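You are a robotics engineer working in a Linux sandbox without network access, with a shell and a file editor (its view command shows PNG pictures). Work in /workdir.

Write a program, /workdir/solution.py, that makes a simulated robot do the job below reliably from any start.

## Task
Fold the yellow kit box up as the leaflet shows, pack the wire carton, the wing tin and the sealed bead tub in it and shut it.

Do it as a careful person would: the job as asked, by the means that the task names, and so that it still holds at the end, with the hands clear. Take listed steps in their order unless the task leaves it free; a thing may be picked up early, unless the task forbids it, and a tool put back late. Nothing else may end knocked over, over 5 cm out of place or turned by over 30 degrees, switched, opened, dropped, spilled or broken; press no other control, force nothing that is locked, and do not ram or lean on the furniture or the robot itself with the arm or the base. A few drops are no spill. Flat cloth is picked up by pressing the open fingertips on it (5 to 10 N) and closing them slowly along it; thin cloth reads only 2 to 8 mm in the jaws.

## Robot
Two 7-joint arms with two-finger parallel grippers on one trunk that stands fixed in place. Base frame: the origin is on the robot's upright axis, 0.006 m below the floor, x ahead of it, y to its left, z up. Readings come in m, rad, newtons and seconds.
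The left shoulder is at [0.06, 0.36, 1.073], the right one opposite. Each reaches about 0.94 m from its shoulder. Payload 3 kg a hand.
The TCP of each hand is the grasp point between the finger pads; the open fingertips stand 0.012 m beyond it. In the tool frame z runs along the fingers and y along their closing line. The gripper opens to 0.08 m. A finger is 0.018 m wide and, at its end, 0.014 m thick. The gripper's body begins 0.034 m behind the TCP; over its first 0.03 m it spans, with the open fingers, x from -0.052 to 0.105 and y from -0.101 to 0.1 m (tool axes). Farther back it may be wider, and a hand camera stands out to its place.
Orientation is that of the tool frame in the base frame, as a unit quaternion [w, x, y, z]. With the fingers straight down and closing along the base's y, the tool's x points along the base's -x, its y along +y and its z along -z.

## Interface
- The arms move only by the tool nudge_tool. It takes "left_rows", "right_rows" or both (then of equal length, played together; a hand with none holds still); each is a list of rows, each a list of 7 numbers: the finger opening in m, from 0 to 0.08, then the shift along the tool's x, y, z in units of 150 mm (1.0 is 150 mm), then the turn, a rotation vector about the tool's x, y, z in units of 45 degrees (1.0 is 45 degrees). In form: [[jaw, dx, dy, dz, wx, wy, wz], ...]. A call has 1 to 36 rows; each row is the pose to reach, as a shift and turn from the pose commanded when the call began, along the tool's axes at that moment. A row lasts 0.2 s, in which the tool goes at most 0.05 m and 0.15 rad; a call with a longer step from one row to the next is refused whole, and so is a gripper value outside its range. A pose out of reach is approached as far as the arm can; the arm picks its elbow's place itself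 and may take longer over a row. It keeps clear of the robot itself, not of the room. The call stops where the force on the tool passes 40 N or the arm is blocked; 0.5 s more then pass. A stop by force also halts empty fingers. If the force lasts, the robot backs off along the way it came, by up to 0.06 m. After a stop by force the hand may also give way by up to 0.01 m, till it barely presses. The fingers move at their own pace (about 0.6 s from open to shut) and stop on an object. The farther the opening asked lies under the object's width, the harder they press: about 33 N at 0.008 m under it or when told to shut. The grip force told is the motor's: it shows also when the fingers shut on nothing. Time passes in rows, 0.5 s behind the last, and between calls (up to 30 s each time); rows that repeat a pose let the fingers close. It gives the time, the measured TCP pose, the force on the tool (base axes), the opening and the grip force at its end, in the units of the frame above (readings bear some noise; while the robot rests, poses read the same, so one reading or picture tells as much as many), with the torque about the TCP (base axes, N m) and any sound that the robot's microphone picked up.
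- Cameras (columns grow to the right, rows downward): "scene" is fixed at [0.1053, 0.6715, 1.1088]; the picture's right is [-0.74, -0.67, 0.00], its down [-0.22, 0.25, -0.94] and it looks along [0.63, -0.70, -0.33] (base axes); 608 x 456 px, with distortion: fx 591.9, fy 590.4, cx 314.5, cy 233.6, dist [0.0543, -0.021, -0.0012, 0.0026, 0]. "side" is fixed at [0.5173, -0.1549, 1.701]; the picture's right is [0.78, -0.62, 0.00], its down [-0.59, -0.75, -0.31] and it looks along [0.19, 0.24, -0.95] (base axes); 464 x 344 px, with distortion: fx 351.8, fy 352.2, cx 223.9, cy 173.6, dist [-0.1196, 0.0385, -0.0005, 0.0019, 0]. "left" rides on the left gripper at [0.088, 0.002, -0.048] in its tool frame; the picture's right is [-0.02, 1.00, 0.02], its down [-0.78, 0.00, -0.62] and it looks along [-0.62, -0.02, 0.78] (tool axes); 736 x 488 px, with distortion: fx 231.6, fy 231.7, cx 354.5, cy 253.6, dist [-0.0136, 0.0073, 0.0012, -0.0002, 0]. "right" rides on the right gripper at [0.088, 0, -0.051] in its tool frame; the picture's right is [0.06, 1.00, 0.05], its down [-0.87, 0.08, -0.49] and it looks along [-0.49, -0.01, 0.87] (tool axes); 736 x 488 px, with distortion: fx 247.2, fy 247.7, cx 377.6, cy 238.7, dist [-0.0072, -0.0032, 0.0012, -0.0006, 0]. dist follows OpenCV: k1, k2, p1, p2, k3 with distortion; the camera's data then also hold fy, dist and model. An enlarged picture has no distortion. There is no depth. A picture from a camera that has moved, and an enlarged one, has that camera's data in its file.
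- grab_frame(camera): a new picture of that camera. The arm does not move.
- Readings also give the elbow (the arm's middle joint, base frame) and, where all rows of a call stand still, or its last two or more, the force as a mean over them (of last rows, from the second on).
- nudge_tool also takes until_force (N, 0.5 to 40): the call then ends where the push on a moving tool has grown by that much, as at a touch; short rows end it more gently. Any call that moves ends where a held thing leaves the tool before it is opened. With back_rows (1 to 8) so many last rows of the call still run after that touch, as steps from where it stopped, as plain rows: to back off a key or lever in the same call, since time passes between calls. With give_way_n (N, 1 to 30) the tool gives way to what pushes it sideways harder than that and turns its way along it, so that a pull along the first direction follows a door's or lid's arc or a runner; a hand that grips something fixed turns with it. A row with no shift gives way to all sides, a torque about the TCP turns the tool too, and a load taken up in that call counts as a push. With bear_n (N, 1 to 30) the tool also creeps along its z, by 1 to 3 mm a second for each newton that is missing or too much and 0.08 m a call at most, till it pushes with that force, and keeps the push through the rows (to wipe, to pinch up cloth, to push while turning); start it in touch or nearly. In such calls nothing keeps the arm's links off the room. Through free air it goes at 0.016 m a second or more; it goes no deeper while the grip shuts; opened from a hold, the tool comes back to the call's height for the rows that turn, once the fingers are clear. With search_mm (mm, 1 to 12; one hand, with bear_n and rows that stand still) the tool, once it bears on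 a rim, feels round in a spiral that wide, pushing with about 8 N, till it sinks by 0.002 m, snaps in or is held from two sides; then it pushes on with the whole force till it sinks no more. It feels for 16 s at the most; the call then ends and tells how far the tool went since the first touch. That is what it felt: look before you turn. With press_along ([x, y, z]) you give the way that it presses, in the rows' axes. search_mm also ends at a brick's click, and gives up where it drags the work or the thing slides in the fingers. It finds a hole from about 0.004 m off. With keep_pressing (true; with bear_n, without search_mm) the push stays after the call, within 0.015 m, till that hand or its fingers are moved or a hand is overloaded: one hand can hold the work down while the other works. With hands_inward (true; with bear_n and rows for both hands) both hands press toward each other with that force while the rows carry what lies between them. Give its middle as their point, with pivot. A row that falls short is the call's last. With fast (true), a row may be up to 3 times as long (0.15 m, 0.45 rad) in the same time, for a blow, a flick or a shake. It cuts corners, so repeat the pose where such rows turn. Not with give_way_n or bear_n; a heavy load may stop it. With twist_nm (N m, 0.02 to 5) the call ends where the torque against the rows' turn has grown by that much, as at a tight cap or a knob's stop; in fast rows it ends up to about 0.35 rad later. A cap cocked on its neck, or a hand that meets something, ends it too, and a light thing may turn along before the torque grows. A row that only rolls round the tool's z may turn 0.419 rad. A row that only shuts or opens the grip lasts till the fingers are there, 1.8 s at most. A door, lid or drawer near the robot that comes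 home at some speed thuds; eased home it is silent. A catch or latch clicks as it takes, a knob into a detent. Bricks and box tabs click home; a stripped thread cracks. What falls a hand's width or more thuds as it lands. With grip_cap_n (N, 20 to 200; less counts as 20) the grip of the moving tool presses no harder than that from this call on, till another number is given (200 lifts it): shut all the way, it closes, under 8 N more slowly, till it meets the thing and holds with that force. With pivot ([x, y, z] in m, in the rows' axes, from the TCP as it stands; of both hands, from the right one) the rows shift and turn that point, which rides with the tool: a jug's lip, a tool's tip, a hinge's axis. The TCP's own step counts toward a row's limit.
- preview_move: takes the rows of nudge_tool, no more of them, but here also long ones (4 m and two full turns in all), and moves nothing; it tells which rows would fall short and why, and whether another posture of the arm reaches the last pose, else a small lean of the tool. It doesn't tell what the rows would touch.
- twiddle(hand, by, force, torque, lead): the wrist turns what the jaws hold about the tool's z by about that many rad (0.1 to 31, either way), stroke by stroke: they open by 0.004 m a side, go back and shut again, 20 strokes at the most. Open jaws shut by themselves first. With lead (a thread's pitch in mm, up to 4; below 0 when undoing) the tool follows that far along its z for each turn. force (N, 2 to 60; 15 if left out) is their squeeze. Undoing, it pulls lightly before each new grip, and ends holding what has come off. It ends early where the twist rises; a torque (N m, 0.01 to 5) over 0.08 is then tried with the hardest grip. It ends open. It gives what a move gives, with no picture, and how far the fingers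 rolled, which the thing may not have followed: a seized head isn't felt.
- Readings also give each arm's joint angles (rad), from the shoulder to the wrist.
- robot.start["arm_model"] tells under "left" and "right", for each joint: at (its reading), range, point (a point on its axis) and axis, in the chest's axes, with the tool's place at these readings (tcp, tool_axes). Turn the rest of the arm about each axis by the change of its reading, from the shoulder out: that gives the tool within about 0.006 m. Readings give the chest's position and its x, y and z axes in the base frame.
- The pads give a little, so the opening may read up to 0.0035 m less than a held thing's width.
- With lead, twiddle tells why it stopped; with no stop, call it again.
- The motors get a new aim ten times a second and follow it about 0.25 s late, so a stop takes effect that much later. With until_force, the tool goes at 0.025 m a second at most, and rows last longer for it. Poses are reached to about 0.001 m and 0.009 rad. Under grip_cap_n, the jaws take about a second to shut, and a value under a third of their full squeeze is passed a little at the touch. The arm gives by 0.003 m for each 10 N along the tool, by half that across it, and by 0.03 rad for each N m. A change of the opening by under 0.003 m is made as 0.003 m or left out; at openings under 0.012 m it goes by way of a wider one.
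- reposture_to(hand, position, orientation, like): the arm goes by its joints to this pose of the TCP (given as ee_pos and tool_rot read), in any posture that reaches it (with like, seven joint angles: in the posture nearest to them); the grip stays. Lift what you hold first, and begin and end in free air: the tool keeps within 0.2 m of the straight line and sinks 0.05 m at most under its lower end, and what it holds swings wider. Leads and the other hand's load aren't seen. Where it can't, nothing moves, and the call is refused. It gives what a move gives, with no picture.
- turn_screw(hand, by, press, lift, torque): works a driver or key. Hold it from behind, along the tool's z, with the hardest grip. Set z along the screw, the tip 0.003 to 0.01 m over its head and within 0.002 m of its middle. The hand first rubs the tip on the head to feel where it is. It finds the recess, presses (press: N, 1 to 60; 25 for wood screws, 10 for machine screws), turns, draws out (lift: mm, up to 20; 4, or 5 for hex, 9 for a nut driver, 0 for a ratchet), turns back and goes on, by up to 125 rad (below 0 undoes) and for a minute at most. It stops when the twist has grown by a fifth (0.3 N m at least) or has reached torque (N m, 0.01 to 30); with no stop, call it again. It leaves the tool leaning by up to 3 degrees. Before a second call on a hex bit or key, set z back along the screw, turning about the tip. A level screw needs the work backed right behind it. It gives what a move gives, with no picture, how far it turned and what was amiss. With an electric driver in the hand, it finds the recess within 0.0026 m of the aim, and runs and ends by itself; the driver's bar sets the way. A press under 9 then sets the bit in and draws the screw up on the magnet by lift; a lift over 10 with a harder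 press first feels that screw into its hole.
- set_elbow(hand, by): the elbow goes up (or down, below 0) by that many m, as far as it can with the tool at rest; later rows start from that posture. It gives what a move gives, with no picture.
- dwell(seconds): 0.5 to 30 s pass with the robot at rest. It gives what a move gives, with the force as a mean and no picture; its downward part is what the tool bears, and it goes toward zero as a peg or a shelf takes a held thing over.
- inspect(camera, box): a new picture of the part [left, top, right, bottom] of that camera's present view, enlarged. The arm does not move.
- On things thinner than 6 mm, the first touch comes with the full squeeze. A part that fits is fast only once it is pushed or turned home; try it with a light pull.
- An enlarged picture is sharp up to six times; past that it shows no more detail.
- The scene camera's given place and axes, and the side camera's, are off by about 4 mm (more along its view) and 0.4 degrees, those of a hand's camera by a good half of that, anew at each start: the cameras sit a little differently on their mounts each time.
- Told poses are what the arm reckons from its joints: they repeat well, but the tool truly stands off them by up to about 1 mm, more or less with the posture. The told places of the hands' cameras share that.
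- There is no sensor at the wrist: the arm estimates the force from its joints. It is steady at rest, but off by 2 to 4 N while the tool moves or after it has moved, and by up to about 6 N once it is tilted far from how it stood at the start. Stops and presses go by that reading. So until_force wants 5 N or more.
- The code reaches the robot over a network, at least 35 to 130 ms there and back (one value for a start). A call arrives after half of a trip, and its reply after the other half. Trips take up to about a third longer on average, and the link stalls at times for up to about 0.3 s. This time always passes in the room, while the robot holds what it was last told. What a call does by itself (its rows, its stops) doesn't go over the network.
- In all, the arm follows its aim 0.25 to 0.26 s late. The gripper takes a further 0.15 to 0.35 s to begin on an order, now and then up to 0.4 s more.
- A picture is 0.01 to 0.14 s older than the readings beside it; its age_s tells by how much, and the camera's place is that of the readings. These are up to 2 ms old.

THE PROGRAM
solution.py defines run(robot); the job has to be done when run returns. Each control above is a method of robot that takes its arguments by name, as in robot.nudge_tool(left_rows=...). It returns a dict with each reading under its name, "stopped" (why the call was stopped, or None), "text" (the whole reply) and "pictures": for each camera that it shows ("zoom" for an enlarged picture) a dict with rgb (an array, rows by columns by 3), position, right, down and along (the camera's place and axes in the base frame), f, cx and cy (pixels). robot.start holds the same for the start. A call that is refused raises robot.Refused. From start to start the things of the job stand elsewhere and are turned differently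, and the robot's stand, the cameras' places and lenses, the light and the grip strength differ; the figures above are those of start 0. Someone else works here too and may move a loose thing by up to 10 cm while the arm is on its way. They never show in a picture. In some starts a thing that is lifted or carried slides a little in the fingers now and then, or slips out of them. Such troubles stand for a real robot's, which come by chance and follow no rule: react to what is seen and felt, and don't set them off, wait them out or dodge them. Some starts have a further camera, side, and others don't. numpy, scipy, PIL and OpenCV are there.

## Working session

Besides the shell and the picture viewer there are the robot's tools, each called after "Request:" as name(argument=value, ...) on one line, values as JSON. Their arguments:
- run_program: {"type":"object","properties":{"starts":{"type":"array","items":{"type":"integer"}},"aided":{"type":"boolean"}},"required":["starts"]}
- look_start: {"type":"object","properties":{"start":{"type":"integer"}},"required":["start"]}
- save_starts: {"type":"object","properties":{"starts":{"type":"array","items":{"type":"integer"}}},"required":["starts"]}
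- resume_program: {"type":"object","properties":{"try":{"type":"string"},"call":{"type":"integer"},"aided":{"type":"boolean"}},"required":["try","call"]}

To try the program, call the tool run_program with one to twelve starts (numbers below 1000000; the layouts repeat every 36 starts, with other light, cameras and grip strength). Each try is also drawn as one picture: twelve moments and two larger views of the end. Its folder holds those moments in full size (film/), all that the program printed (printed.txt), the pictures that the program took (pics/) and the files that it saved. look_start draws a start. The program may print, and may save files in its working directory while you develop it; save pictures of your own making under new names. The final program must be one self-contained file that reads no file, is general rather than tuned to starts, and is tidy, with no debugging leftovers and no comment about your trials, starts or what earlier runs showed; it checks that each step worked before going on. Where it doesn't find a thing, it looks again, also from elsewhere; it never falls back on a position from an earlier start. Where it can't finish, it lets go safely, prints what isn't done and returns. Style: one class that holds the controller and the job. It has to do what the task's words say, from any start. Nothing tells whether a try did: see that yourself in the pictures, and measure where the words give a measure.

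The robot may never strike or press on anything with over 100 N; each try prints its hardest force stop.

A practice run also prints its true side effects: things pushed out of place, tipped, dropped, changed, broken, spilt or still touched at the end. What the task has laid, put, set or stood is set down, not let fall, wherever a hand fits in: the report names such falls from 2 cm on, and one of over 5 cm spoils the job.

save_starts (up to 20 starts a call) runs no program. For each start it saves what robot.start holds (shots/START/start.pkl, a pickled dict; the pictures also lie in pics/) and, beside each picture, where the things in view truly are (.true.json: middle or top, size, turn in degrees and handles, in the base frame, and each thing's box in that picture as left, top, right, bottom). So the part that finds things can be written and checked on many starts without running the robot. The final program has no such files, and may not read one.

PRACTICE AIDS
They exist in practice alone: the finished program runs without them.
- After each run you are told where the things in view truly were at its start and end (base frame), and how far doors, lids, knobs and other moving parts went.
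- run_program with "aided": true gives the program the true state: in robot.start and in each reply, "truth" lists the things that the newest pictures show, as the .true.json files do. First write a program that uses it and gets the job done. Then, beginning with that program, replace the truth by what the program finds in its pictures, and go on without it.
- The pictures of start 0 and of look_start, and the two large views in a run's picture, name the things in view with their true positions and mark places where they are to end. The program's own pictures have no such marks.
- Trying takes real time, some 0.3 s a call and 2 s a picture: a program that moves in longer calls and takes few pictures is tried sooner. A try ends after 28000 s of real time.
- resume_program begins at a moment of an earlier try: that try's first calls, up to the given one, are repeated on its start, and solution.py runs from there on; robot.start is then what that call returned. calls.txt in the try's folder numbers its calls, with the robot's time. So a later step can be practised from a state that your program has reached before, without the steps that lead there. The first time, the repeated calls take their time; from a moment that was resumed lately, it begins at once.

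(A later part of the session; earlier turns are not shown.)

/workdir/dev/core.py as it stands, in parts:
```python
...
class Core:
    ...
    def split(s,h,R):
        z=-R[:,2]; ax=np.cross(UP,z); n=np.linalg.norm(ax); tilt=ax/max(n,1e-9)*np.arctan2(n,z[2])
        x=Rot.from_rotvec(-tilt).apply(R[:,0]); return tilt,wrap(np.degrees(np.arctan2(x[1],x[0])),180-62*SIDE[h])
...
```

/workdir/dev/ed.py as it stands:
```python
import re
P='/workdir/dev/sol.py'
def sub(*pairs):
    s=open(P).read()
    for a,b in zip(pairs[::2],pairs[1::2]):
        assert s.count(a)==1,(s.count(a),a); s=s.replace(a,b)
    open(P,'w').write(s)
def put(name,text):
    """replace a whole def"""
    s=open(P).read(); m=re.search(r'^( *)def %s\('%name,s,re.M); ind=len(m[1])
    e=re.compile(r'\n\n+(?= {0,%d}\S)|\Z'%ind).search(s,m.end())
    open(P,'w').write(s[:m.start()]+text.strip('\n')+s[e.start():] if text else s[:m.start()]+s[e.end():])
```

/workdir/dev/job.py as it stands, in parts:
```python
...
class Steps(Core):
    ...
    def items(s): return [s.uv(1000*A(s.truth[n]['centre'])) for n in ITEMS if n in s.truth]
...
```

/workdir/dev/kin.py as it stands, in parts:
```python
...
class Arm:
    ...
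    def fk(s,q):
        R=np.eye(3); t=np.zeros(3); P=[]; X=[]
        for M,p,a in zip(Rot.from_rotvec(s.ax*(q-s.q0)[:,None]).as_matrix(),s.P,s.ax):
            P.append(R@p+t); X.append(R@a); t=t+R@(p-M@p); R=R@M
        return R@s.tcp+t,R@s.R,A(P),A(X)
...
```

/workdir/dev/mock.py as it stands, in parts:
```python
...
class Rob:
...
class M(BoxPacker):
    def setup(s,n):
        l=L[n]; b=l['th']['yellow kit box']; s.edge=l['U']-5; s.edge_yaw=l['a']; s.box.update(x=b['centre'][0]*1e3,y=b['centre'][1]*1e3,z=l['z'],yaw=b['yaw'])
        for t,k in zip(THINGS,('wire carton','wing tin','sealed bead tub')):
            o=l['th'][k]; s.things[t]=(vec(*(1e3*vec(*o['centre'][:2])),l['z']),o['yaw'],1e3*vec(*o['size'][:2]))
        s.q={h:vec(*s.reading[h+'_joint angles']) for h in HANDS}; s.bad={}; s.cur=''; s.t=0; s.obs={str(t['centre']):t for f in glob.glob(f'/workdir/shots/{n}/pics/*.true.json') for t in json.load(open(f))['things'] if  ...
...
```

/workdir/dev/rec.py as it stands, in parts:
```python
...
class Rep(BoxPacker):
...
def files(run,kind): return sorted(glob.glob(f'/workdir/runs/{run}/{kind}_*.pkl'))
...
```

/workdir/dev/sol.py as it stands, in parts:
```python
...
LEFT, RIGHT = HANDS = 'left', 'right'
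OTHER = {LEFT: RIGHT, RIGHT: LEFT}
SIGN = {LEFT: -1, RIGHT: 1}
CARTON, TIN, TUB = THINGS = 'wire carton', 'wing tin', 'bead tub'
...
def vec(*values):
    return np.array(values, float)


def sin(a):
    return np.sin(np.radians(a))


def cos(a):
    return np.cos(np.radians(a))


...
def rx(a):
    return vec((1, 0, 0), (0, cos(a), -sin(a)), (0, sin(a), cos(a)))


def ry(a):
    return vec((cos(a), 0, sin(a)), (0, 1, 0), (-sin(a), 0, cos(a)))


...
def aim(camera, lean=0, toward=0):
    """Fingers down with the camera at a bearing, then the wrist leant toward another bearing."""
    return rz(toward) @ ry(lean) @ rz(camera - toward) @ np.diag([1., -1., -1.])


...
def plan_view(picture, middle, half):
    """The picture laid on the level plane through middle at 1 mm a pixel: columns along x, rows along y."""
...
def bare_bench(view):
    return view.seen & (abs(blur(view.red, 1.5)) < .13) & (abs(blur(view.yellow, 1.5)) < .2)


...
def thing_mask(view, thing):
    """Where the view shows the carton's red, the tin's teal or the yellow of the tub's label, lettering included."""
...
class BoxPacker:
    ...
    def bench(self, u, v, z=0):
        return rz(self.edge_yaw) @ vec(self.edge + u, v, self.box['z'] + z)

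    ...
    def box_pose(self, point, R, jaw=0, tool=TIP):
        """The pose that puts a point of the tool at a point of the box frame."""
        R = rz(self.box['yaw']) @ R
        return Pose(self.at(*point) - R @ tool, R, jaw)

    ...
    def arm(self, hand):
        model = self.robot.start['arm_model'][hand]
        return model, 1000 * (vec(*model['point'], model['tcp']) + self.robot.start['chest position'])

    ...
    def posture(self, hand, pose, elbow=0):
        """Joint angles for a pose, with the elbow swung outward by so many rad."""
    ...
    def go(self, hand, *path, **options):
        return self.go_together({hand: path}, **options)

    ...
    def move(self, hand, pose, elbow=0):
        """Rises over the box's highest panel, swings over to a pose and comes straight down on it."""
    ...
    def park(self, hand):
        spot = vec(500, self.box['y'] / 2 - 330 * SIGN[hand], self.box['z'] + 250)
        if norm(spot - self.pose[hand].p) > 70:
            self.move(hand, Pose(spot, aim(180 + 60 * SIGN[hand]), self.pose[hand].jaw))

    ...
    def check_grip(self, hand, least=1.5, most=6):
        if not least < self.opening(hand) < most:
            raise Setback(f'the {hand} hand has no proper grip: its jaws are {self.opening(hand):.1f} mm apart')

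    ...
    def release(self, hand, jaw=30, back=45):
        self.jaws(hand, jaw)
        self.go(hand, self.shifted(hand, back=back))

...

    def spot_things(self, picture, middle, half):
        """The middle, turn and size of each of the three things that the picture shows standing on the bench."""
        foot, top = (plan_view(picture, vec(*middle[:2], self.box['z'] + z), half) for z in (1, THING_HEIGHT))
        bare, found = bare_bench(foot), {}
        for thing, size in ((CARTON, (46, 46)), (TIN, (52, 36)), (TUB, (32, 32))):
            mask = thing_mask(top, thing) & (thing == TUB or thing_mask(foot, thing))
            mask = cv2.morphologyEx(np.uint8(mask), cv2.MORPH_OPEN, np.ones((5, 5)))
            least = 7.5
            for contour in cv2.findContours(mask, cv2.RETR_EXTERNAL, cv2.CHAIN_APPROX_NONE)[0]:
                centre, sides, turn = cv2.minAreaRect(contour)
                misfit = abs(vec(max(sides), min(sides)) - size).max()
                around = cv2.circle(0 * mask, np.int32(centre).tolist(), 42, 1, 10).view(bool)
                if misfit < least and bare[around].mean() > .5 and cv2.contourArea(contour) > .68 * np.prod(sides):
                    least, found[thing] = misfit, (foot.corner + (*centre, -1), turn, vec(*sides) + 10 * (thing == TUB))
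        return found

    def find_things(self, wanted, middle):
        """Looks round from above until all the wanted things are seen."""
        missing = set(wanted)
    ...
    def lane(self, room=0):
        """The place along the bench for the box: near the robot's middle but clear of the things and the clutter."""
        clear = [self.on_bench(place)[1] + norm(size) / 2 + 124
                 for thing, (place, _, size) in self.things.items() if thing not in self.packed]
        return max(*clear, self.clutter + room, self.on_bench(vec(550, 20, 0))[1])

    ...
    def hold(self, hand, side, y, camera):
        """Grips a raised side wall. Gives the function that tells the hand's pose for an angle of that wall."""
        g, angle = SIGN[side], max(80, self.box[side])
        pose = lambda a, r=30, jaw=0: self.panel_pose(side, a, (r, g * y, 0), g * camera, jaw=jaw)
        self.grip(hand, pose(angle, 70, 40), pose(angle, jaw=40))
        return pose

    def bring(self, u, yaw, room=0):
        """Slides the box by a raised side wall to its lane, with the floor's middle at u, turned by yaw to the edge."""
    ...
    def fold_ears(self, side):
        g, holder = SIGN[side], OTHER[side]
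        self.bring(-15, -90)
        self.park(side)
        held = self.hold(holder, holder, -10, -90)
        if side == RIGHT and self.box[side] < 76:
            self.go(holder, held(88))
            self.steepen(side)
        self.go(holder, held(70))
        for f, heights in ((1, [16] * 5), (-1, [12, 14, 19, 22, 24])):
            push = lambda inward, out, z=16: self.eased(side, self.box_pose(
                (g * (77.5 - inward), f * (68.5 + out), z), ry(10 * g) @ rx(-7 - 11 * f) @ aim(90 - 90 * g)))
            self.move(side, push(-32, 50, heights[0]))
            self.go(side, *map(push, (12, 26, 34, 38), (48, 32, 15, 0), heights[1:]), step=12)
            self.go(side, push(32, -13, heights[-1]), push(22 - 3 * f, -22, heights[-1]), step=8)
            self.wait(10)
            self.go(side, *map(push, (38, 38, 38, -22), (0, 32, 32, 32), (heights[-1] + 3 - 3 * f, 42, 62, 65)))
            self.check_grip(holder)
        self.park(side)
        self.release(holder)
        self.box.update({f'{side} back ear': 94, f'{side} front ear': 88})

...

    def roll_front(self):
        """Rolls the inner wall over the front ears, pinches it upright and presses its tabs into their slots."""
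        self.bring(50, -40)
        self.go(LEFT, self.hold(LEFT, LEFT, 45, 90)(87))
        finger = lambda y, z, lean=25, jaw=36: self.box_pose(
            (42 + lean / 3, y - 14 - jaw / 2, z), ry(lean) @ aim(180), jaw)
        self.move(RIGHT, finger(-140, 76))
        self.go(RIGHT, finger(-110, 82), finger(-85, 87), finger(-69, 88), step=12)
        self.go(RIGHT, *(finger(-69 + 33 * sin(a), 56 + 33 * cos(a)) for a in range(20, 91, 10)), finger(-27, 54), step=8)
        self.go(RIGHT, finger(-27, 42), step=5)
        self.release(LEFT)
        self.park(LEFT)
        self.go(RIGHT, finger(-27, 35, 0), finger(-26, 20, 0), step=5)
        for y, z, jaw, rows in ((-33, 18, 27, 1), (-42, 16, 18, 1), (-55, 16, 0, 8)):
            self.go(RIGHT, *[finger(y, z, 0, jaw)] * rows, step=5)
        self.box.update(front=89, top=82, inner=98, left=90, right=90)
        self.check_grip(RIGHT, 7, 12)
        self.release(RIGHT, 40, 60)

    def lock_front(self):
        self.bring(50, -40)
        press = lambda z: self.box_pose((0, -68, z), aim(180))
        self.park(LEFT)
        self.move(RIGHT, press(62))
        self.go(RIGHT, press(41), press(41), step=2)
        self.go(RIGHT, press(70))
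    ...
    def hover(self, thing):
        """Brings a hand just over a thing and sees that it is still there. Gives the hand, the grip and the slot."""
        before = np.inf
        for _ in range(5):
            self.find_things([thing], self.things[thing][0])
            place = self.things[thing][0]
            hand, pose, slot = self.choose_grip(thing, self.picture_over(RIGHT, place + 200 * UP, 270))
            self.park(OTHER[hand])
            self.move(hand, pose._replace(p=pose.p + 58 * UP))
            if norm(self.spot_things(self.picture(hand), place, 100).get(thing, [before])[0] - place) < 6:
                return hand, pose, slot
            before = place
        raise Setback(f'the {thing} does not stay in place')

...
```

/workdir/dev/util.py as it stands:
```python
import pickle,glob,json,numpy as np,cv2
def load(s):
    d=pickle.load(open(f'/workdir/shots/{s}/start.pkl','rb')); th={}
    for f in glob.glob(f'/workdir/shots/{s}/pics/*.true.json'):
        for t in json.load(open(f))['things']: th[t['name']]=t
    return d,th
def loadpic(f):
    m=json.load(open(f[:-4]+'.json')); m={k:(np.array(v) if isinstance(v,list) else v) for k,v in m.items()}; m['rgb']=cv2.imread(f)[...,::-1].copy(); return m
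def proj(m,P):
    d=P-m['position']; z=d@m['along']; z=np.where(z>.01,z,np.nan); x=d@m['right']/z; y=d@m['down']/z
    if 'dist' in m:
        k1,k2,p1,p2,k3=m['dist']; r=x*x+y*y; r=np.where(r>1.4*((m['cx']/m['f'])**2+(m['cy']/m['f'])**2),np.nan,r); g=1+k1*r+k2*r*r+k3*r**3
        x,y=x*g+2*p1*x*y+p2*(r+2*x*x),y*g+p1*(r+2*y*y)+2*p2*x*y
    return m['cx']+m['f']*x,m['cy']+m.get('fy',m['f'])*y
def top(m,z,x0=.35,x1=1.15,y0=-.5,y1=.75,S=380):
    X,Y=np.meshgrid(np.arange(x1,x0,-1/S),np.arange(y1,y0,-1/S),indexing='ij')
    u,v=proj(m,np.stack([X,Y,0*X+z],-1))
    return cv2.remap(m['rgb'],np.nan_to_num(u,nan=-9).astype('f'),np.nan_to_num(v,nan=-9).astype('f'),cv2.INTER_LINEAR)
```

View /workdir/runs/057_start0/film.png

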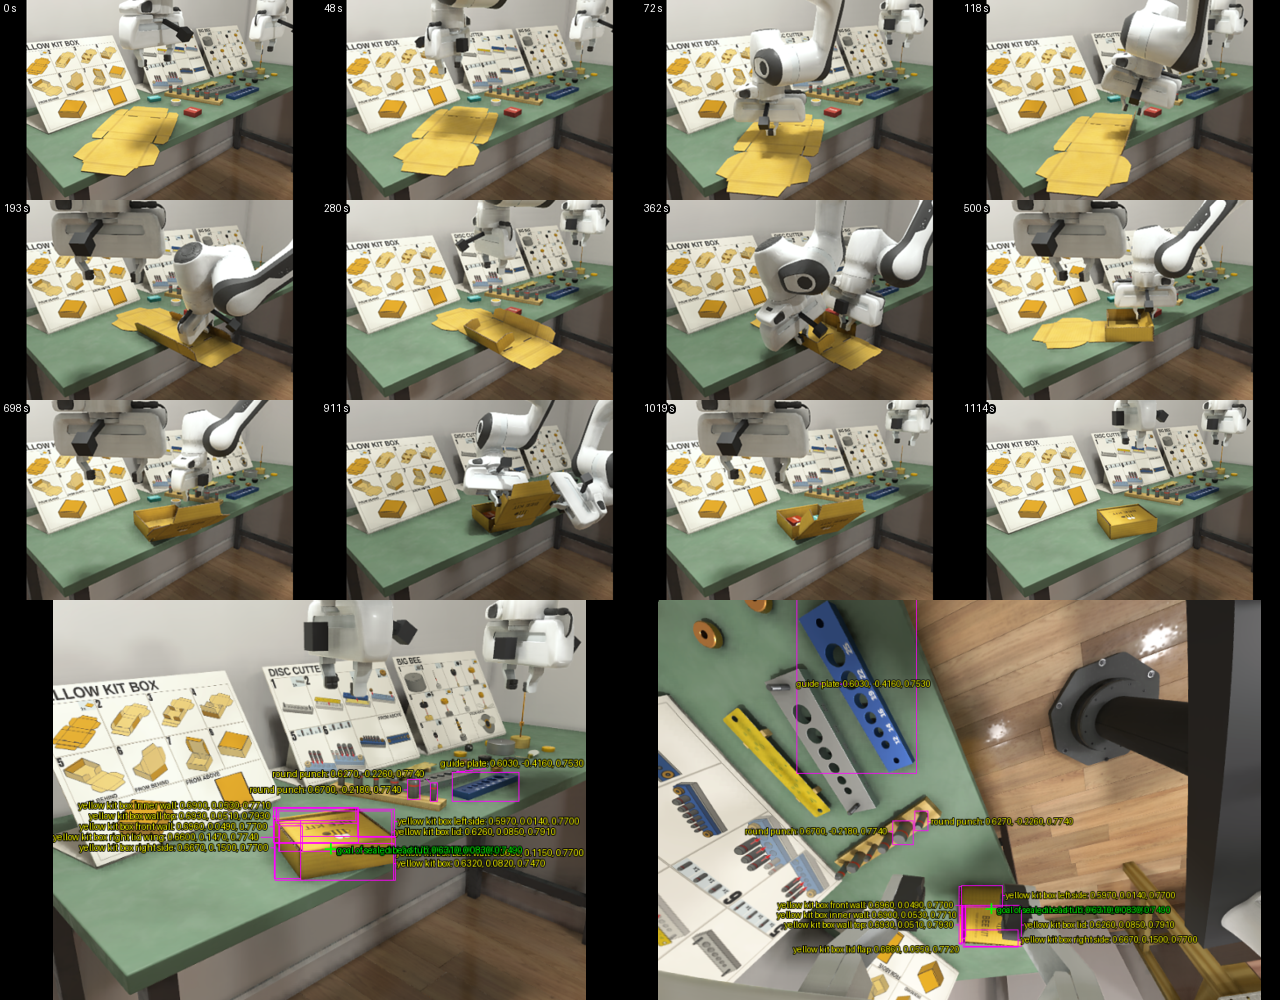

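```bash
cd /workdir && cp dev/sol.py dev/sol_057.py; dev/F 057_start0 213 232; echo; dev/F 057_start16 222 240; echo; dev/F 057_start8 242 262; echo; dev/F 057_start6 130 148 q
```

```text
213 roll_front:664 hold l F3 o39.9 e1  
214 roll_front:664 hold l F8 o2.7 e1  le=80
215 roll_front:664 go l F5 o2.7 e1  le=87
216 roll_front:667 move r F2 o35.7 e0  
217 roll_front:667 move r F2 o35.7  
218 roll_front:667 move r F3 o35.7 e1  
219 roll_front:668 go r F4 o35.6 e0  fr=90 to=4 lfe=90 in=3
220 roll_front:669 go r F6 o35.3 e2  ri=86 to=71 lfe=98 rfe=99 in=13
221 roll_front:670 go r F10 o35.4 e6  in=29
222 roll_front:671 release l F3 o29.8 e1  
223 roll_front:671 release l F2 o29.8 e1  to=75
224 roll_front:672 park l F2 o29.8 e1  ri=88
225 roll_front:672 park l F1 o29.8  to=79
226 roll_front:673 go r F4 o36.0 e4  y=100 le=90 to=98 lfe=93 rfe=93 in=34
227 roll_front:675 go r F4 o27.8 e3  x=607 in=45
228 roll_front:675 go r F3 o20.4 e3  to=95 lfe=90 rfe=90 in=62
229 roll_front:675 go r F3 o16.5 e3  to=80 in=84
230 let_go:367 release l F1 o65.8 e0  
231 let_go:367 release l F2 o65.8 e1  to=78 in=88
232 let_go:367 release r F2 o52.1 e3  in=103

222 roll_front:664 hold l F2 o39.4 e1  
223 roll_front:664 hold l F2 o2.7 e1  le=80
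224 roll_front:664 go l F3 o2.7 e1  le=87
225 roll_front:667 move r F1 o35.7 e0  
226 roll_front:667 move r F1 o35.7  
227 roll_front:667 move r F2 o35.7 e0  
228 roll_front:668 go r F2 o35.7 e0  fr=90 to=3 in=3
229 roll_front:669 go r F6 o35.4 e2  x=558 ri=86 to=73 lfe=94 rfe=99 in=14
230 roll_front:670 go r F9 o35.7 e4  ri=89 to=82 in=26
231 roll_front:671 release l F1 o29.9 e1  to=86
232 roll_front:671 release l F2 o29.9 e1  to=88 in=22
233 roll_front:672 park l F2 o29.9 e1  
234 roll_front:672 park l F2 o29.9  le=89 rfe=96
235 roll_front:673 go r F4 o36.0 e2  x=551 to=98 rfe=93 in=35
236 roll_front:675 go r F6 o26.5 e3  y=23 in=49
237 roll_front:675 go r F5 o19.0 e2  to=87 lfe=90 rfe=90 in=76
238 roll_front:675 go r F4 o9.2 e3  to=73 in=107
239 roll_front:678 release r F3 o40.1 e1  in=103
240 roll_front:678 release r F2 o40.1 e0  to=76

242 roll_front:664 hold l F2 o39.6 e1  
243 roll_front:664 hold l F3 o3.0 e1  le=80
244 roll_front:664 go l F4 o3.0 e1  le=86
245 roll_front:667 move r F3 o35.6 e0  
246 roll_front:667 move r F2 o35.6  
247 roll_front:667 move r F2 o35.6 e0  
248 roll_front:668 go r F3 o35.6 e0  fr=90 to=3 lfe=90
249 roll_front:669 go r F6 o35.3 e2  ri=85 rfe=99 to=68 lfe=94 in=16
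250 roll_front:670 go r F10 o35.6 e4  ri=89 to=80 in=25
251 roll_front:671 release l F1 o30.0 e2  to=84
252 roll_front:671 release l F3 o30.0 e1  in=21
253 roll_front:672 park l F2 o30.0 e1  to=87
254 roll_front:672 park l F1 o30.0  le=89 in=19
255 roll_front:673 go r F4 o36.0 e3  x=622 y=29 rfe=93 to=98 in=36
256 roll_front:675 go r F4 o28.4 e3  y=26 in=44
257 roll_front:675 go r F7 o20.5 e3  x=619 lfe=90 in=60
258 roll_front:675 go r F4 o18.8 e3  to=91 in=68
259 let_go:367 release l F2 o66.0 e1  
260 let_go:367 release l F4 o66.0 e0  
261 let_go:367 release r F3 o54.5 e5  x=616 rfe=89 fr=87 to=77 in=58
262 let_go:367 release r F3 o54.5 e0  x=613 y=18 ri=80 fr=52 le=71 to=56 lfe=86 in=41

130 ('left', [-0.14, -0.2, -0.04, 2.5, -0.01, 0.85, -1.22], [500.0, 441.0, 1000.0], [0.0, -0.1, 0.2])
131 ('right', [0.32, -0.16, -0.01, 2.45, 0.0, 0.85, -0.74], [500.0, -219.0, 1000.0], [-1.0, -0.1, 0.1])
132 ('right', [0.83, 0.54, 0.02, 1.92, 0.22, 0.57, 0.56], [479.0, 135.0, 857.0], [-0.2, -0.1, -1.3])
133 ('right', [0.82, 0.62, 0.04, 1.91, 0.23, 0.5, 0.54], [479.0, 135.0, 820.0], [-0.1, -0.1, 1.3])
134 ('right', [0.83, 0.71, 0.04, 1.87, 0.23, 0.45, 0.54], [477.0, 142.0, 782.0], [-0.4, -1.1, 0.1])
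135 ('right', [0.83, 0.71, 0.04, 1.87, 0.23, 0.45, 0.54], [477.0, 142.0, 782.0], [-0.3, -0.1, 1.1])
136 ('right', [0.62, 0.71, 0.25, 1.95, 0.38, 0.3, 0.32], [478.0, 137.0, 781.0], [-0.2, 0.3, 3.5])
137 ('left', [-0.15, -0.2, -0.04, 2.5, -0.01, 0.85, -1.22], [500.0, 442.0, 1000.0], [-0.7, 0.1, -0.1])
138 ('left', [-0.04, 0.41, 0.0, 2.06, 0.23, 0.99, -1.67], [586.0, 350.0, 857.0], [1.1, 1.6, 1.3])
139 ('left', [-0.05, 0.58, 0.02, 2.04, 0.25, 0.84, -1.7], [586.0, 350.0, 777.0], [1.7, -1.4, 0.3])
140 ('left', [0.03, 0.5, 0.09, 2.19, 0.29, 0.74, -1.61], [545.0, 274.0, 778.0], [0.7, 1.6, -0.3])
141 ('left', [0.0, 0.46, 0.09, 2.28, 0.3, 0.7, -1.65], [520.0, 290.0, 778.0], [0.9, -0.4, -3.1])
142
143 ('left', [-0.03, 0.44, 0.02, 2.13, 0.25, 0.9, -1.67], [569.0, 337.0, 827.0], [0.4, 1.4, -0.8])
144 ('left', [-0.03, 0.37, 0.02, 2.13, 0.24, 0.96, -1.66], [570.0, 336.0, 857.0], [1.2, -1.1, -0.6])
145 ('left', [-0.92, -0.74, 1.35, 3.0, 1.45, 0.84, -2.34], [346.0, 321.0, 857.0], [-0.4, 0.0, 1.2])
146 ('left', [-1.43, -0.7, 1.94, 2.88, 1.85, 0.75, -2.64], [346.0, 321.0, 774.0], [0.1, 0.2, 1.4])
147 ('left', [-0.89, -1.71, 1.95, 2.9, 2.16, 1.65, -2.11], [363.0, 271.0, 778.0], [-1.9, 0.1, -0.9])
148 ('right', [0.62, 0.72, 0.25, 1.94, 0.38, 0.3, 0.32], [479.0, 137.0, 780.0], [-0.1, -0.7, 0.6])
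```

```bash
cd /workdir/dev && cat kin.py && cat > /tmp/t.py <<'EOF'
import sys; sys.path.insert(0,'/workdir/dev')
from mock import *
np.set_printoptions(precision=2,suppress=True,linewidth=200)
m=M(Rob()); print(m.arm(LEFT)[1][0], kin.ARM[LEFT].lo, kin.ARM[LEFT].hi)
for n in range(20):
    m=M(Rob()); m.setup(n); print(n, m.bench(0,m.lane())[:2].round(), round(m.edge_yaw), end='; ')
print()
for n in (6,):
  for u in (-15,30):
    m=M(Rob()); m.setup(n); g=m.bench(u+5,m.lane()); m.box.update(x=g[0],y=g[1],yaw=m.edge_yaw-90)
    for el in (-1,0,1):
      for z in (95,12):
        p=m.box_pose((-109.5,-118.5,z),ry(-10)@rx(4)@aim(180))
        q=m.posture(LEFT,p,el); f=kin.ARM[LEFT].fk(q); print(u,el,z,p.p.round(),q,f[2][3].round(),f[2][5].round(),norm(f[0]-p.p).round())
EOF
python3 /tmp/t.py
```

```text
import numpy as np,sys
sys.path.insert(0,'/workdir/dev')
from util import load
exec(open('/workdir/dev/core.py').read().split('class Halt')[0])
class Arm:
    def __init__(s,m,chest):
        s.q0=A(m['at']); s.lo,s.hi=A(m['range']).T; s.P=1000*(A(m['point'])+chest); s.ax=A(m['axis']); s.ax/=np.linalg.norm(s.ax,axis=1)[:,None]; s.tcp=1000*(A(m['tcp'])+chest); s.R=A(m['tool_axes']).T
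    def fk(s,q):
        R=np.eye(3); t=np.zeros(3); P=[]; X=[]
        for M,p,a in zip(Rot.from_rotvec(s.ax*(q-s.q0)[:,None]).as_matrix(),s.P,s.ax):
            P.append(R@p+t); X.append(R@a); t=t+R@(p-M@p); R=R@M
        return R@s.tcp+t,R@s.R,A(P),A(X)
    def ik(s,q,p,R,pull=0,rest=None,n=30):
        for i in range(n):
            t,M,P,X=s.fk(q); e=np.r_[(p-t)/300,Rot.from_matrix(R@M.T).as_rotvec()]
            J=np.c_[np.cross(X,t-P)/300,X].T; Ji=J.T@np.linalg.inv(J@J.T+1e-4*np.eye(6)); d=Ji@e
            if pull: d+=pull*(np.eye(7)-Ji@J)@(rest-q)
            q=np.clip(q+d*min(1,.3/max(1e-9,abs(d).max())),s.lo,s.hi)
            if not pull and abs(e).max()<1e-3: break
        return q,abs(e).max()
d,_=load(16); ARM={h:Arm(d['arm_model'][h],A(d['chest position'])) for h in HANDS}
if __name__=='__main__':
    np.set_printoptions(precision=2)
    a=ARM['left']; print(a.fk(A(0.597, 0.696, -0.255, 1.874, -2.848, -0.574, 1.536))[::2])
    for c,yaw in(((555,118),-11),((520,330),-10),((630,330),-10),((520,120),10),((520,-70),30)):
      for sw in(0,.7,1.2):
        G=lambda u:(A(*c,745)+Rz(yaw)@A(-76.5-35*cos(u),40,35*sin(u)),Rz(yaw)@Ry(u-90)@aim(90))
        q,e=a.ik(A(-sw*.8,.2,sw,2.,0,.8,-1.),*G(122),n=100); out=[]
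        for u in range(122,13,-6):
            q,e=a.ik(q,*G(u)); out.append((*q,e))
        o=A(out); print(c,yaw,sw,o[0,:7],o[-1,:7],'min j6 %.2f err %.3f'%(o[:,5].min(),o[:,7].max()),'elb',a.fk(q)[2][3].round(),'wr',a.fk(q)[2][5].round())
[  60.1  359.8 1072.9] [-2.86 -1.73 -2.86  0.1  -2.86 -0.58 -3.65] [2.86 1.73 2.86 3.04 2.86 3.12 2.08]
0 [558. 102.] -6; 1 [564. 214.] 6; 2 [539.  21.] -6; 3 [541. 114.] -2; 4 [560.  31.] 6; 5 [531.  80.] 2; 6 [488. 222.] 6; 7 [520. 110.] -5; 8 [572.  21.] 2; 9 [518.  31.] 0; 10 [535.  79.] 5; 11 [525.  29.] -1; 12 [571.  25.] -5; 13 [551. 110.] -7; 14 [530. 101.] -6; 15 [538. 114.] 5; 16 [503.  18.] 2; 17 [544. 102.] 3; 18 [554.  20.] -6; 19 [526.  98.] 1; 
-15 -1 95 [346. 318. 856.] [-0.92 -0.7   1.35  2.99  1.43  0.8  -2.33] [  10.  160. 1327.] [ 276.  284. 1066.] 3.0
-15 -1 12 [346. 318. 773.] [ 1.44  0.41 -1.    2.85  1.8   0.46 -2.74] [ 151.  204. 1345.] [303. 268. 988.] 0.0
-15 0 95 [346. 318. 856.] [-0.95 -0.79  1.39  2.99  1.48  0.89 -2.34] [   1.  139. 1306.] [ 276.  284. 1066.] 3.0
-15 0 12 [346. 318. 773.] [ 0.35  0.22 -0.    2.81  1.82  0.13 -2.91] [ 201.  308. 1363.] [318. 265. 990.] 0.0
-15 1 95 [346. 318. 856.] [-0.97 -0.93  1.44  2.99  1.54  1.03 -2.35] [ -11.  110. 1270.] [ 276.  283. 1066.] 2.0
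-15 1 12 [346. 318. 773.] [-0.44  0.35  0.69  2.69  2.2  -0.1  -3.45] [ 235.  384. 1347.] [364. 273. 993.] 0.0
30 -1 95 [391. 323. 856.] [ 0.74 -0.18 -0.68  2.99  0.23  0.2  -1.62] [ 100.  394. 1395.] [ 288.  342. 1054.] 1.0
30 -1 12 [391. 323. 773.] [ 1.36  0.5  -1.    2.75  1.69  0.53 -2.66] [ 168.  188. 1329.] [341. 276. 987.] 0.0
30 0 95 [391. 323. 856.] [ 0.17 -0.14 -0.    2.96  0.63  0.25 -1.89] [  97.  353. 1397.] [ 293.  319. 1059.] 0.0
30 0 12 [391. 323. 773.] [ 0.29  0.26 -0.    2.74  1.54  0.13 -2.69] [ 215.  313. 1357.] [344. 275. 988.] 0.0
30 1 95 [391. 323. 856.] [-0.75 -0.22  1.    2.92  1.    0.38 -2.15] [  89.  292. 1391.] [ 305.  301. 1063.] 0.0
30 1 12 [391. 323. 773.] [-0.6   0.35  0.79  2.85  0.92 -0.12 -2.23] [ 228.  403. 1350.] [310. 296. 981.] 0.0
```

```bash
cd /workdir/dev && cat t3.py rec.py t4.py v1.py; python3 - <<'EOF'
import pickle,numpy as np
L=pickle.load(open('lay.pkl','rb'))
for k in ('wire carton','wing tin','sealed bead tub'):
    a=np.array([L[n]['th'][k]['size'] for n in range(20)])*1e3; print(k,a.min(0),a.max(0),a.mean(0))
EOF
```

```text
from rec import *
from util import load
from mock import M,Rob
for n in range(20):
    d,th=load(n); m=M(Rob()); m.setup(n); sol.bare_bench=bare_bench; out=[]
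    for h in HANDS[::-1]:
        p=d['pictures'][h]; p={**p,'eye':1e3*vec(*p['position'])}; f=m.spot_things(p,np.mean([t[0] for t in m.things.values()],0),300)
        out+=[f"{norm(f[t][0]-m.things[t][0]):.0f}" if t in f else '-' for t in THINGS]
    print(n,*out,end=' | ')
import sys,pickle,glob; sys.path.insert(0,'/workdir/dev')
import sol
from sol import *
np.set_printoptions(precision=1,suppress=True,linewidth=200)
class Rep(BoxPacker):
    def __init__(s,f,which='before'):
        s.d=d=pickle.load(open(f,'rb')); vars(s).update(d[which]); s.pose={h:Pose(*p) for h,p in zip(HANDS,d[which]['pose'])}
        s.tint=getattr(s,'tint',{h:vec(*BENCH_TINT) for h in HANDS}); s.pics=[{'tint':BENCH_TINT,**p,'rgb':cv2.imdecode(p['png'],1)} for p in d['shots']]; s.i=0; s.true=d['true']; s.items=d['items']
    def picture_over(s,hand,point,camera,*a):
        s.i+=1; s.pose[hand]=Pose(point,aim(camera),80); return s.pics[s.i-1]
    def truth(s): return {**s.box,**{k:v for k,v in s.true.items() if k not in('z','tilt')}}
def rgb(view):
    g=view.light; return np.uint8(np.clip(np.dstack([np.exp(g-view.yellow),np.exp(g),np.exp(g+view.red)])-6,0,255)*view.seen[...,None]).copy()
def outline(im,mask,c):
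    cv2.drawContours(im,cv2.findContours(np.uint8(mask),cv2.RETR_LIST,cv2.CHAIN_APPROX_NONE)[0],-1,c,1); return im
def files(run,kind): return sorted(glob.glob(f'/workdir/runs/{run}/{kind}_*.pkl'))
def show(ims,cols=4,scale=1):
    h,w=max(i.shape[0] for i in ims),max(i.shape[1] for i in ims); ims=[np.pad(i,((0,h-i.shape[0]),(0,w-i.shape[1]),(0,0))) for i in ims]; cols=min(cols,len(ims)); ims+=[0*ims[0]]*(-len(ims)%cols)
    cv2.imwrite('/workdir/pics/m.png',cv2.resize(np.vstack([np.hstack(ims[i:i+cols]) for i in range(0,len(ims),cols)]),None,fx=scale,fy=scale,interpolation=cv2.INTER_AREA))
from rec import *
from multiprocessing import Pool
cv2.setNumThreads(1)
def one(f):
    r=Rep(f); T=r.truth(); free=r.d['args'][0]
    if r.true.get('tilt',0)>5 or r.true['z']<500: return ''
    if T['inner']>80: r.box.update(front=89,top=82,inner=98,left=90,right=90); free=[p for p in free if p not in('left','right','top')]
    try: V=r.look(*free)
    except Setback: return f[-18:]+' LOST'
    q=np.mean([card_evidence(v)[(silhouette(v,r.box)&v.seen)>0].mean() for v in V])
    e=[r.box[k]-T[k] for k in('x','y')]+[wrap(r.box['yaw']-T['yaw'])]
    bad=[f'{p}={r.box[p]:.0f}/{T[p]:.0f}' for p in free if abs(r.box[p]-T[p])>7]
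    return f"{f[-15:-4]} q{q:.2f} {np.round(e,1)} {' '.join(bad)}" if bad or norm(e[:2])>2.6 or abs(e[2])>1.1 or q<.85 else ''
if __name__=='__main__':
    R=Pool(2).map(one,files(sys.argv[1],'look')); print(len(R)); print('\n'.join(r for r in R if r))
from rec import *
ims=[]
for f in sys.argv[1:]:
    r=Rep(glob.glob(f'/workdir/runs/{f.split(":")[0]}/look_{int(f.split(":")[1]):03d}.pkl')[0],'after'); T=r.truth()
    for p in r.pics:
        v=plan_view(p,r.at(0,40),400); im=rgb(v); outline(im,card_evidence(v)>0,(255,0,0)); outline(im,silhouette(v,T),(0,0,255)); ims.append(im[130:-130,100:-160])
show(ims,4,.66)
wire carton [43. 43. 17.] [49. 49. 19.] [46.35 46.35 18.45]
wing tin [48. 33. 16.] [56. 39. 18.] [53.45 37.   17.  ]
sealed bead tub [39. 39. 19.] [45. 45. 22.] [42.05 42.05 19.95]
```

```bash
cd /workdir/dev && cat > t6.py <<'EOF'
from rec import *
import collections
fs=[f for run in sys.argv[1:] for f in files(run,'spot') if not('057_start16' in f and int(f[-7:-4])>340)]
for H in (16,18,20,22,24):
    sol.THING_HEIGHT=H; E=collections.defaultdict(list)
    for f in fs:
        r=Rep(f)
        for t,(p,turn,size) in r.spot_things(r.pics[-1],*r.d['args']).items():
            o=r.items.get(t) or r.items.get('sealed '+t)
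            if o: E[t].append((norm(p[:2]-1e3*vec(*o['centre'][:2])),*(np.sort(size)-1e3*np.sort(o['size'][:2])),1e3*o['size'][2]))
    print(H,*[f'{t} n{len(e)} {np.mean(e,0)} max{np.max(e,0)[0]:.1f} |' for t,e in sorted(E.items())])
EOF
python3 t6.py '055*' '057*'
```

```text
16 bead tub n21 [ 4.3  0.2  0.8 19.7] max7.2 | wing tin n24 [ 1.5  0.6  0.4 17.3] max3.1 | wire carton n14 [ 2.   0.4  1.4 18.7] max4.0 |
18 bead tub n21 [ 3.  -0.   0.3 19.7] max5.6 | wing tin n24 [ 1.2 -0.2 -0.8 17.3] max2.8 | wire carton n14 [ 1.4 -0.6  0.2 18.7] max3.1 |
20 bead tub n21 [ 2.1 -0.4  0.2 19.7] max5.6 | wing tin n23 [ 1.2 -0.6 -1.8 17.3] max3.3 | wire carton n14 [ 1.  -1.9 -0.6 18.7] max2.4 |
22 bead tub n21 [ 1.8 -0.7 -0.1 19.7] max5.7 | wing tin n23 [ 1.5 -1.3 -3.  17.3] max4.0 | wire carton n14 [ 1.1 -3.4 -1.4 18.7] max2.5 |
24 bead tub n21 [ 2.5 -0.9 -0.4 19.7] max6.2 | wing tin n21 [ 2.  -2.1 -3.8 17.2] max5.1 | wire carton n13 [ 1.7 -4.6 -2.3 18.8] max3.4 |
```

```bash
cd /workdir/dev && cat > /tmp/e.py <<'EOF'
import sys; sys.path.insert(0,'/workdir/dev')
from ed import *
put('roll_front','''
    def roll_front(self):
        """Rolls the inner wall over the front ears and pinches it upright, low down, where its tabs do not jam."""
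        self.bring(50, -40)
        self.go(LEFT, self.hold(LEFT, LEFT, 45, 90)(87))
        finger = lambda y, z, lean=25, jaw=36: self.box_pose(
            (42 + lean / 3, y - 14 - jaw / 2, z), ry(lean) @ aim(180), jaw)
        if self.box['top']:
            path = (-80, 75), (-68, 60), (-50, 57), (-36, 53)
        else:
            path = (-140, 76), (-110, 82), (-85, 87), *((-69 + 33 * sin(a), 56 + 33 * cos(a)) for a in range(0, 91, 10))
        self.move(RIGHT, finger(*path[0]))
        self.go(RIGHT, *(finger(y, z) for y, z in path), finger(-27, 54), step=10)
        self.box.update(top=56, inner=41)
        self.go(RIGHT, finger(-27, 42), step=5)
        self.release(LEFT)
        self.park(LEFT)
        self.go(RIGHT, finger(-27, 35, 0), finger(-26, 20, 0), step=5)
        self.go(RIGHT, finger(-33, 18, 0, 28), finger(-33, 7, 0, 28), step=4)
        self.go(RIGHT, finger(-42, 7, 0, 18), step=5)
        self.go(RIGHT, *[finger(-55, 7, 0, 0)] * 12, step=5)
        self.check_grip(RIGHT, 7, 13)
        self.release(RIGHT, 40, 60)
        self.box.update(front=89, top=82, inner=98, left=90, right=90)
''')
put('spot_things','''
    def spot_things(self, picture, middle, half):
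        """The middle, turn and size of each of the three things that the picture shows standing on the bench."""
        level = lambda z: plan_view(picture, vec(*middle[:2], self.box['z'] + z), half)
        foot, found = level(1), {}
        bare = bare_bench(foot)
        for thing, size, height in ((CARTON, (46, 46), 18.5), (TIN, (52, 36), 17.5), (TUB, (32, 32), 21)):
            mask = thing_mask(level(height), thing) & (thing == TUB or thing_mask(foot, thing))
            mask = cv2.morphologyEx(np.uint8(mask), cv2.MORPH_OPEN, np.ones((5, 5)))
            least = 7.5
            for contour in cv2.findContours(mask, cv2.RETR_EXTERNAL, cv2.CHAIN_APPROX_NONE)[0]:
                centre, sides, turn = cv2.minAreaRect(contour)
                misfit = abs(vec(max(sides), min(sides)) - size).max()
                around = cv2.circle(0 * mask, np.int32(centre).tolist(), 42, 1, 10).view(bool)
                if misfit < least and bare[around].mean() > .5 and cv2.contourArea(contour) > .68 * np.prod(sides):
                    least, found[thing] = misfit, (foot.corner + (*centre, -1), turn, vec(*sides) + 10 * (thing == TUB))
        return found
''')
sub("[0] - place) < 6:","[0] - place) < 9:",
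"""        g, holder = SIGN[side], OTHER[side]
        self.bring(-15, -90)""","""        g, holder = SIGN[side], OTHER[side]
        self.bring(np.clip(490 - self.bench(0, self.lane()) @ (1, -.15, 0), -15, 25), -90)""")
s=open('B').read()
s=s.replace("""st='pickle.loads(base64.b64decode(%r))'%base64.b64encode(open(glob.glob(f'/workdir/runs/{r}/state_{n}.pkl')[0],'rb').read())""",
"""n=int(n); m=max(k for f in glob.glob(f'/workdir/runs/{r}/state_*.pkl') if (k:=int(f.split('_')[-1][:-4]))<=n)
    import pickle; d=pickle.load(open(f'/workdir/runs/{r}/state_{m}.pkl','rb'))
    if m<n: d={**d,**pickle.load(open(f'/workdir/runs/{r}/look_{n:03d}.pkl','rb'))['after'],'n':n}
    if 'box' in o: d['box'].update(eval('{%s}'%o['box']))
    st='pickle.loads(base64.b64decode(%r))'%base64.b64encode(pickle.dumps(d))""")
open('B','w').write(s)
EOF
python3 /tmp/e.py; cd ..; cat > dev/S <<'EOF'
#!/bin/bash
# short summary: only anomalies
/workdir/dev/L "$@" | python3 -c "
import sys,re
step=''
for l in sys.stdin:
    l=l.rstrip()
    if l.startswith('=='): step=l; continue
    if ' look ' in l and ' err ' in l:
        e=[abs(float(x)) for x in l.split(' err ')[1].split()[:3]]
        if max(e[:2])<3.1 and e[2]<1.3 and all(abs(int(a)-int(b))<11 for a,b in re.findall(r'=(-?\d+)/(-?\d+)',l)): continue
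    if ' spot ' in l and all(abs(float(x))<4.5 for m in re.findall(r'[a-z] \[([^\]]*)\]',l) for x in m.split()): continue
    if 'survey l' in l and 'touch' in l or l.startswith(' edge'): continue
    if step: print(step); step=''
    print(l)
"
EOF
chmod +x dev/S; dev/B state=057_start8:222 'stop=raise the back'
```

```text
(no output)
```

Request:
resume_program(try="057_start8", call=222, aided=true)

```text
start 8: the program ran to its end; ended at 597 s after 61 calls; force stops 0; side effects: none; picture: runs/058_start8/film.png
truly, at the start (base frame, m): yellow kit box middle [0.691, 0.188, 0.747], turned 166.0 degrees; wire carton middle [0.778, -0.137, 0.755], turned 2.0 degrees; yellow kit box inside top [0.691, 0.187, 0.748], turned 166.0 degrees; wing tin middle [0.65, -0.162, 0.754], turned 170.0 degrees; sealed bead tub middle [0.904, -0.153, 0.755], turned -55.0 degrees; round punch middle [0.652, -0.276, 0.777], turned -88.0 degrees; yellow kit box right side middle [0.595, 0.213, 0.747], turned to -0.0 degrees (shut 90.0, open 0.0); yellow kit box right back ear middle [0.572, 0.122, 0.747], turned to 0.0 degrees (shut 90.0, open 0.0); round punch middle [0.701, -0.274, 0.777], turned -88.0 degrees; yellow kit box lid flap middle [0.626, -0.071, 0.747], turned to 0.0 degrees (shut 90.0, open 0.0); yellow kit box right front ear middle [0.619, 0.307, 0.747], turned to -0.0 degrees (shut 90.0, open 0.0); yellow kit box right lid wing middle [0.559, 0.03, 0.747], turned to 0.0 degrees (shut 90.0, open 0.0); yellow kit box back wall middle [0.668, 0.097, 0.747], turned to -0.0 degrees (shut 90.0, open 0.0); round punch middle [0.749, -0.272, 0.777], turned -88.0 degrees; yellow kit box front wall middle [0.714, 0.28, 0.747], turned to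 -0.0 degrees (shut 90.0, open 0.0); yellow kit box lid middle [0.646, 0.011, 0.747], turned to -0.0 degrees (shut 90.0, open 0.0)
truly, at the end (base frame, m): yellow kit box middle [0.62, 0.027, 0.747], turned -38.0 degrees; wire carton middle [0.778, -0.137, 0.755], turned 2.0 degrees; yellow kit box inside top [0.621, 0.028, 0.748], turned -38.0 degrees; wing tin middle [0.65, -0.162, 0.754], turned 170.0 degrees; sealed bead tub middle [0.904, -0.153, 0.755], turned -55.0 degrees; yellow kit box left back ear middle [0.62, 0.111, 0.77], turned to 93.1 degrees (shut 90.0, open 0.0); yellow kit box right back ear middle [0.701, 0.047, 0.77], turned to 94.8 degrees (shut 90.0, open 0.0); yellow kit box wall top middle [0.578, -0.027, 0.792], turned to 81.1 degrees (shut 90.0, open 0.0); yellow kit box left side middle [0.559, 0.074, 0.769], turned to 88.8 degrees (shut 90.0, open 0.0); yellow kit box right side middle [0.681, -0.021, 0.769], turned to 88.8 degrees (shut 90.0, open 0.0); yellow kit box inner wall middle [0.58, -0.024, 0.771], turned to 97.9 degrees (shut 90.0, open 0.0); yellow kit box back wall middle [0.678, 0.101, 0.747], turned to -0.0 degrees (shut 90.0, open 0.0); yellow kit box front wall middle [0.576, -0.03, 0.769], turned to 89.4 degrees (shut 90.0, open 0.0); yellow kit box left front ear middle [0.54, 0.002, 0.77], turned to 89.6 degrees (shut 90.0, open 0.0); yellow kit box lid middle [0.733, 0.171, 0.747], turned to 0.0 degrees (shut 90.0, open 0.0); yellow kit box left lid wing middle [0.664, 0.228, 0.747], turned to 0.3 degrees (shut 90.0, open 0.0)
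truly, parts that move: yellow kit box right side turns from 90 (shut) to 0 (open) degrees: -0 at the start, -0 to 134.2 on the way, 88.8 at the end; yellow kit box right back ear turns from 90 (shut) to 0 (open) degrees: 0 at the start, 0 to 160 on the way, 94.8 at the end; yellow kit box lid flap turns from 90 (shut) to 0 (open) degrees: 0 at the start, 0 to 0 on the way, 0 at the end; yellow kit box right front ear turns from 90 (shut) to 0 (open) degrees: -0 at the start, -0 to 159.9 on the way, 89.6 at the end; yellow kit box right lid wing turns from 90 (shut) to 0 (open) degrees: 0 at the start, 0 to 0.2 on the way, 0.2 at the end; yellow kit box back wall turns from 90 (shut) to 0 (open) degrees: -0 at the start, -1.9 to 1.2 on the way, -0 at the end; yellow kit box front wall turns from 90 (shut) to 0 (open) degrees: -0 at the start, -0.1 to 91.4 on the way, 89.4 at the end; yellow kit box lid turns from 90 (shut) to 0 (open) degrees: -0 at the start, -0.8 to 0.1 on the way, 0 at the end
```

```bash
cd /workdir && dev/S '058*'; dev/F 058_start8 247 300 | grep -v -E 'look|park|hold'; dev/B state=057_start8:270 'stop=raise the back' "box='top':56,'inner':41,'left':71,'right':80"
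```

```text
# 058_start8
== 267 t=569 click the tabs home
 ! 272 lock_front:691 go r F12 o0.0 e7 heard: click, click
END 281 t=597
  x=620 y=27 z=745 ya=-38 lbe=93 rbe=95 ri=89 le=89 rfe=90 lfe=90 in=98 to=81 fr=89
247 roll_front:672 move r F3 o35.6 e1  
248 roll_front:673 go r F5 o35.3 e2  y=24 ri=85 rfe=98 lfe=94 in=15 to=69 fr=91
249 roll_front:675 go r F8 o35.6 e4  ri=88 in=27 to=77
250 roll_front:676 release l F1 o30.0 e1  
251 roll_front:676 release l F1 o30.0 e0  to=81
254 roll_front:678 go r F6 o36.0 e3  x=622 y=28 le=90 rfe=93 in=35 to=98
255 roll_front:679 go r F4 o29.0 e3  in=53
256 roll_front:680 go r F4 o23.1 e2  x=619 y=25 rfe=90 lfe=90 in=66 to=94
257 roll_front:681 go r F3 o9.2 e2  in=106 to=74
258 roll_front:683 release r F3 o40.3 e1  in=103
259 roll_front:683 release r F2 o40.3 e0  
269 lock_front:690 move r F2 o0.0 e0  
270 lock_front:690 move r F3 o0.0  
271 lock_front:690 move r F2 o0.0 e0  
272 lock_front:691 go r F12 o0.0 e7 heard: click, click in=98 to=81
273 lock_front:692 go r F4 o0.0 e0  
```

Request:
resume_program(try="057_start8", call=270, aided=true)

```text
start 8: the program ran to its end; ended at 771 s after 123 calls; force stops 3, the hardest at 50 N; side effects: none; picture: runs/059_start8/film.png
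truly, at the start (base frame, m): yellow kit box middle [0.691, 0.188, 0.747], turned 166.0 degrees; wire carton middle [0.778, -0.137, 0.755], turned 2.0 degrees; yellow kit box inside top [0.691, 0.187, 0.748], turned 166.0 degrees; wing tin middle [0.65, -0.162, 0.754], turned 170.0 degrees; sealed bead tub middle [0.904, -0.153, 0.755], turned -55.0 degrees; round punch middle [0.652, -0.276, 0.777], turned -88.0 degrees; yellow kit box right side middle [0.595, 0.213, 0.747], turned to -0.0 degrees (shut 90.0, open 0.0); yellow kit box right back ear middle [0.572, 0.122, 0.747], turned to 0.0 degrees (shut 90.0, open 0.0); round punch middle [0.701, -0.274, 0.777], turned -88.0 degrees; yellow kit box lid flap middle [0.626, -0.071, 0.747], turned to 0.0 degrees (shut 90.0, open 0.0); yellow kit box right front ear middle [0.619, 0.307, 0.747], turned to -0.0 degrees (shut 90.0, open 0.0); yellow kit box right lid wing middle [0.559, 0.03, 0.747], turned to 0.0 degrees (shut 90.0, open 0.0); yellow kit box back wall middle [0.668, 0.097, 0.747], turned to -0.0 degrees (shut 90.0, open 0.0); round punch middle [0.749, -0.272, 0.777], turned -88.0 degrees; yellow kit box front wall middle [0.714, 0.28, 0.747], turned to -0.0 degrees (shut 90.0, open 0.0); yellow kit box lid middle [0.646, 0.011, 0.747], turned to -0.0 degrees (shut 90.0, open 0.0)
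truly, at the end (base frame, m): yellow kit box middle [0.628, 0.027, 0.747], turned -36.0 degrees; wire carton middle [0.778, -0.137, 0.755], turned 2.0 degrees; yellow kit box inside top [0.629, 0.029, 0.748], turned -36.0 degrees; wing tin middle [0.65, -0.162, 0.754], turned 170.0 degrees; sealed bead tub middle [0.904, -0.153, 0.755], turned -55.0 degrees; round punch middle [0.652, -0.276, 0.777], turned -88.0 degrees; yellow kit box left lid wing middle [0.667, 0.23, 0.747], turned to 0.3 degrees (shut 90.0, open 0.0); yellow kit box left back ear middle [0.619, 0.117, 0.776], turned to 93.1 degrees (shut 90.0, open 0.0); round punch middle [0.701, -0.274, 0.777], turned -88.0 degrees; yellow kit box left side middle [0.56, 0.077, 0.768], turned to 70.9 degrees (shut 90.0, open 0.0); guide plate middle [0.649, -0.449, 0.752], turned -97.0 degrees; round punch middle [0.749, -0.272, 0.777], turned -88.0 degrees; yellow kit box lid middle [0.736, 0.175, 0.747], turned to -0.0 degrees (shut 90.0, open 0.0); yellow kit box wall top middle [0.57, -0.051, 0.786], turned to 55.7 degrees (shut 90.0, open 0.0); yellow kit box inner wall middle [0.581, -0.035, 0.801], turned to 40.0 degrees (shut 90.0, open 0.0); yellow kit box back wall middle [0.684, 0.103, 0.747], turned to -0.0 degrees (shut 90.0, open 0.0)
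truly, parts that move: yellow kit box right side turns from 90 (shut) to 0 (open) degrees: -0 at the start, -0 to 90.5 on the way, 80.2 at the end; yellow kit box right back ear turns from 90 (shut) to 0 (open) degrees: 0 at the start, 0 to 95.2 on the way, 94.7 at the end; yellow kit box lid flap turns from 90 (shut) to 0 (open) degrees: 0 at the start, 0 to 0 on the way, 0 at the end; yellow kit box right front ear turns from 90 (shut) to 0 (open) degrees: -0 at the start, -0 to 114.6 on the way, 95.6 at the end; yellow kit box right lid wing turns from 90 (shut) to 0 (open) degrees: 0 at the start, 0 to 0 on the way, 0 at the end; yellow kit box back wall turns from 90 (shut) to 0 (open) degrees: -0 at the start, -0.4 to -0 on the way, -0 at the end; yellow kit box front wall turns from 90 (shut) to 0 (open) degrees: -0 at the start, -0 to 90.8 on the way, 52.5 at the end; yellow kit box lid turns from 90 (shut) to 0 (open) degrees: -0 at the start, -0 to -0 on the way, -0 at the end
Not done: roll the inner wall over, and all after it (stopped in row 8 (right hand): the force on the tool passed its limit at 50 N (the readings are from after the stop); the commanded pose is now the measured one).
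```

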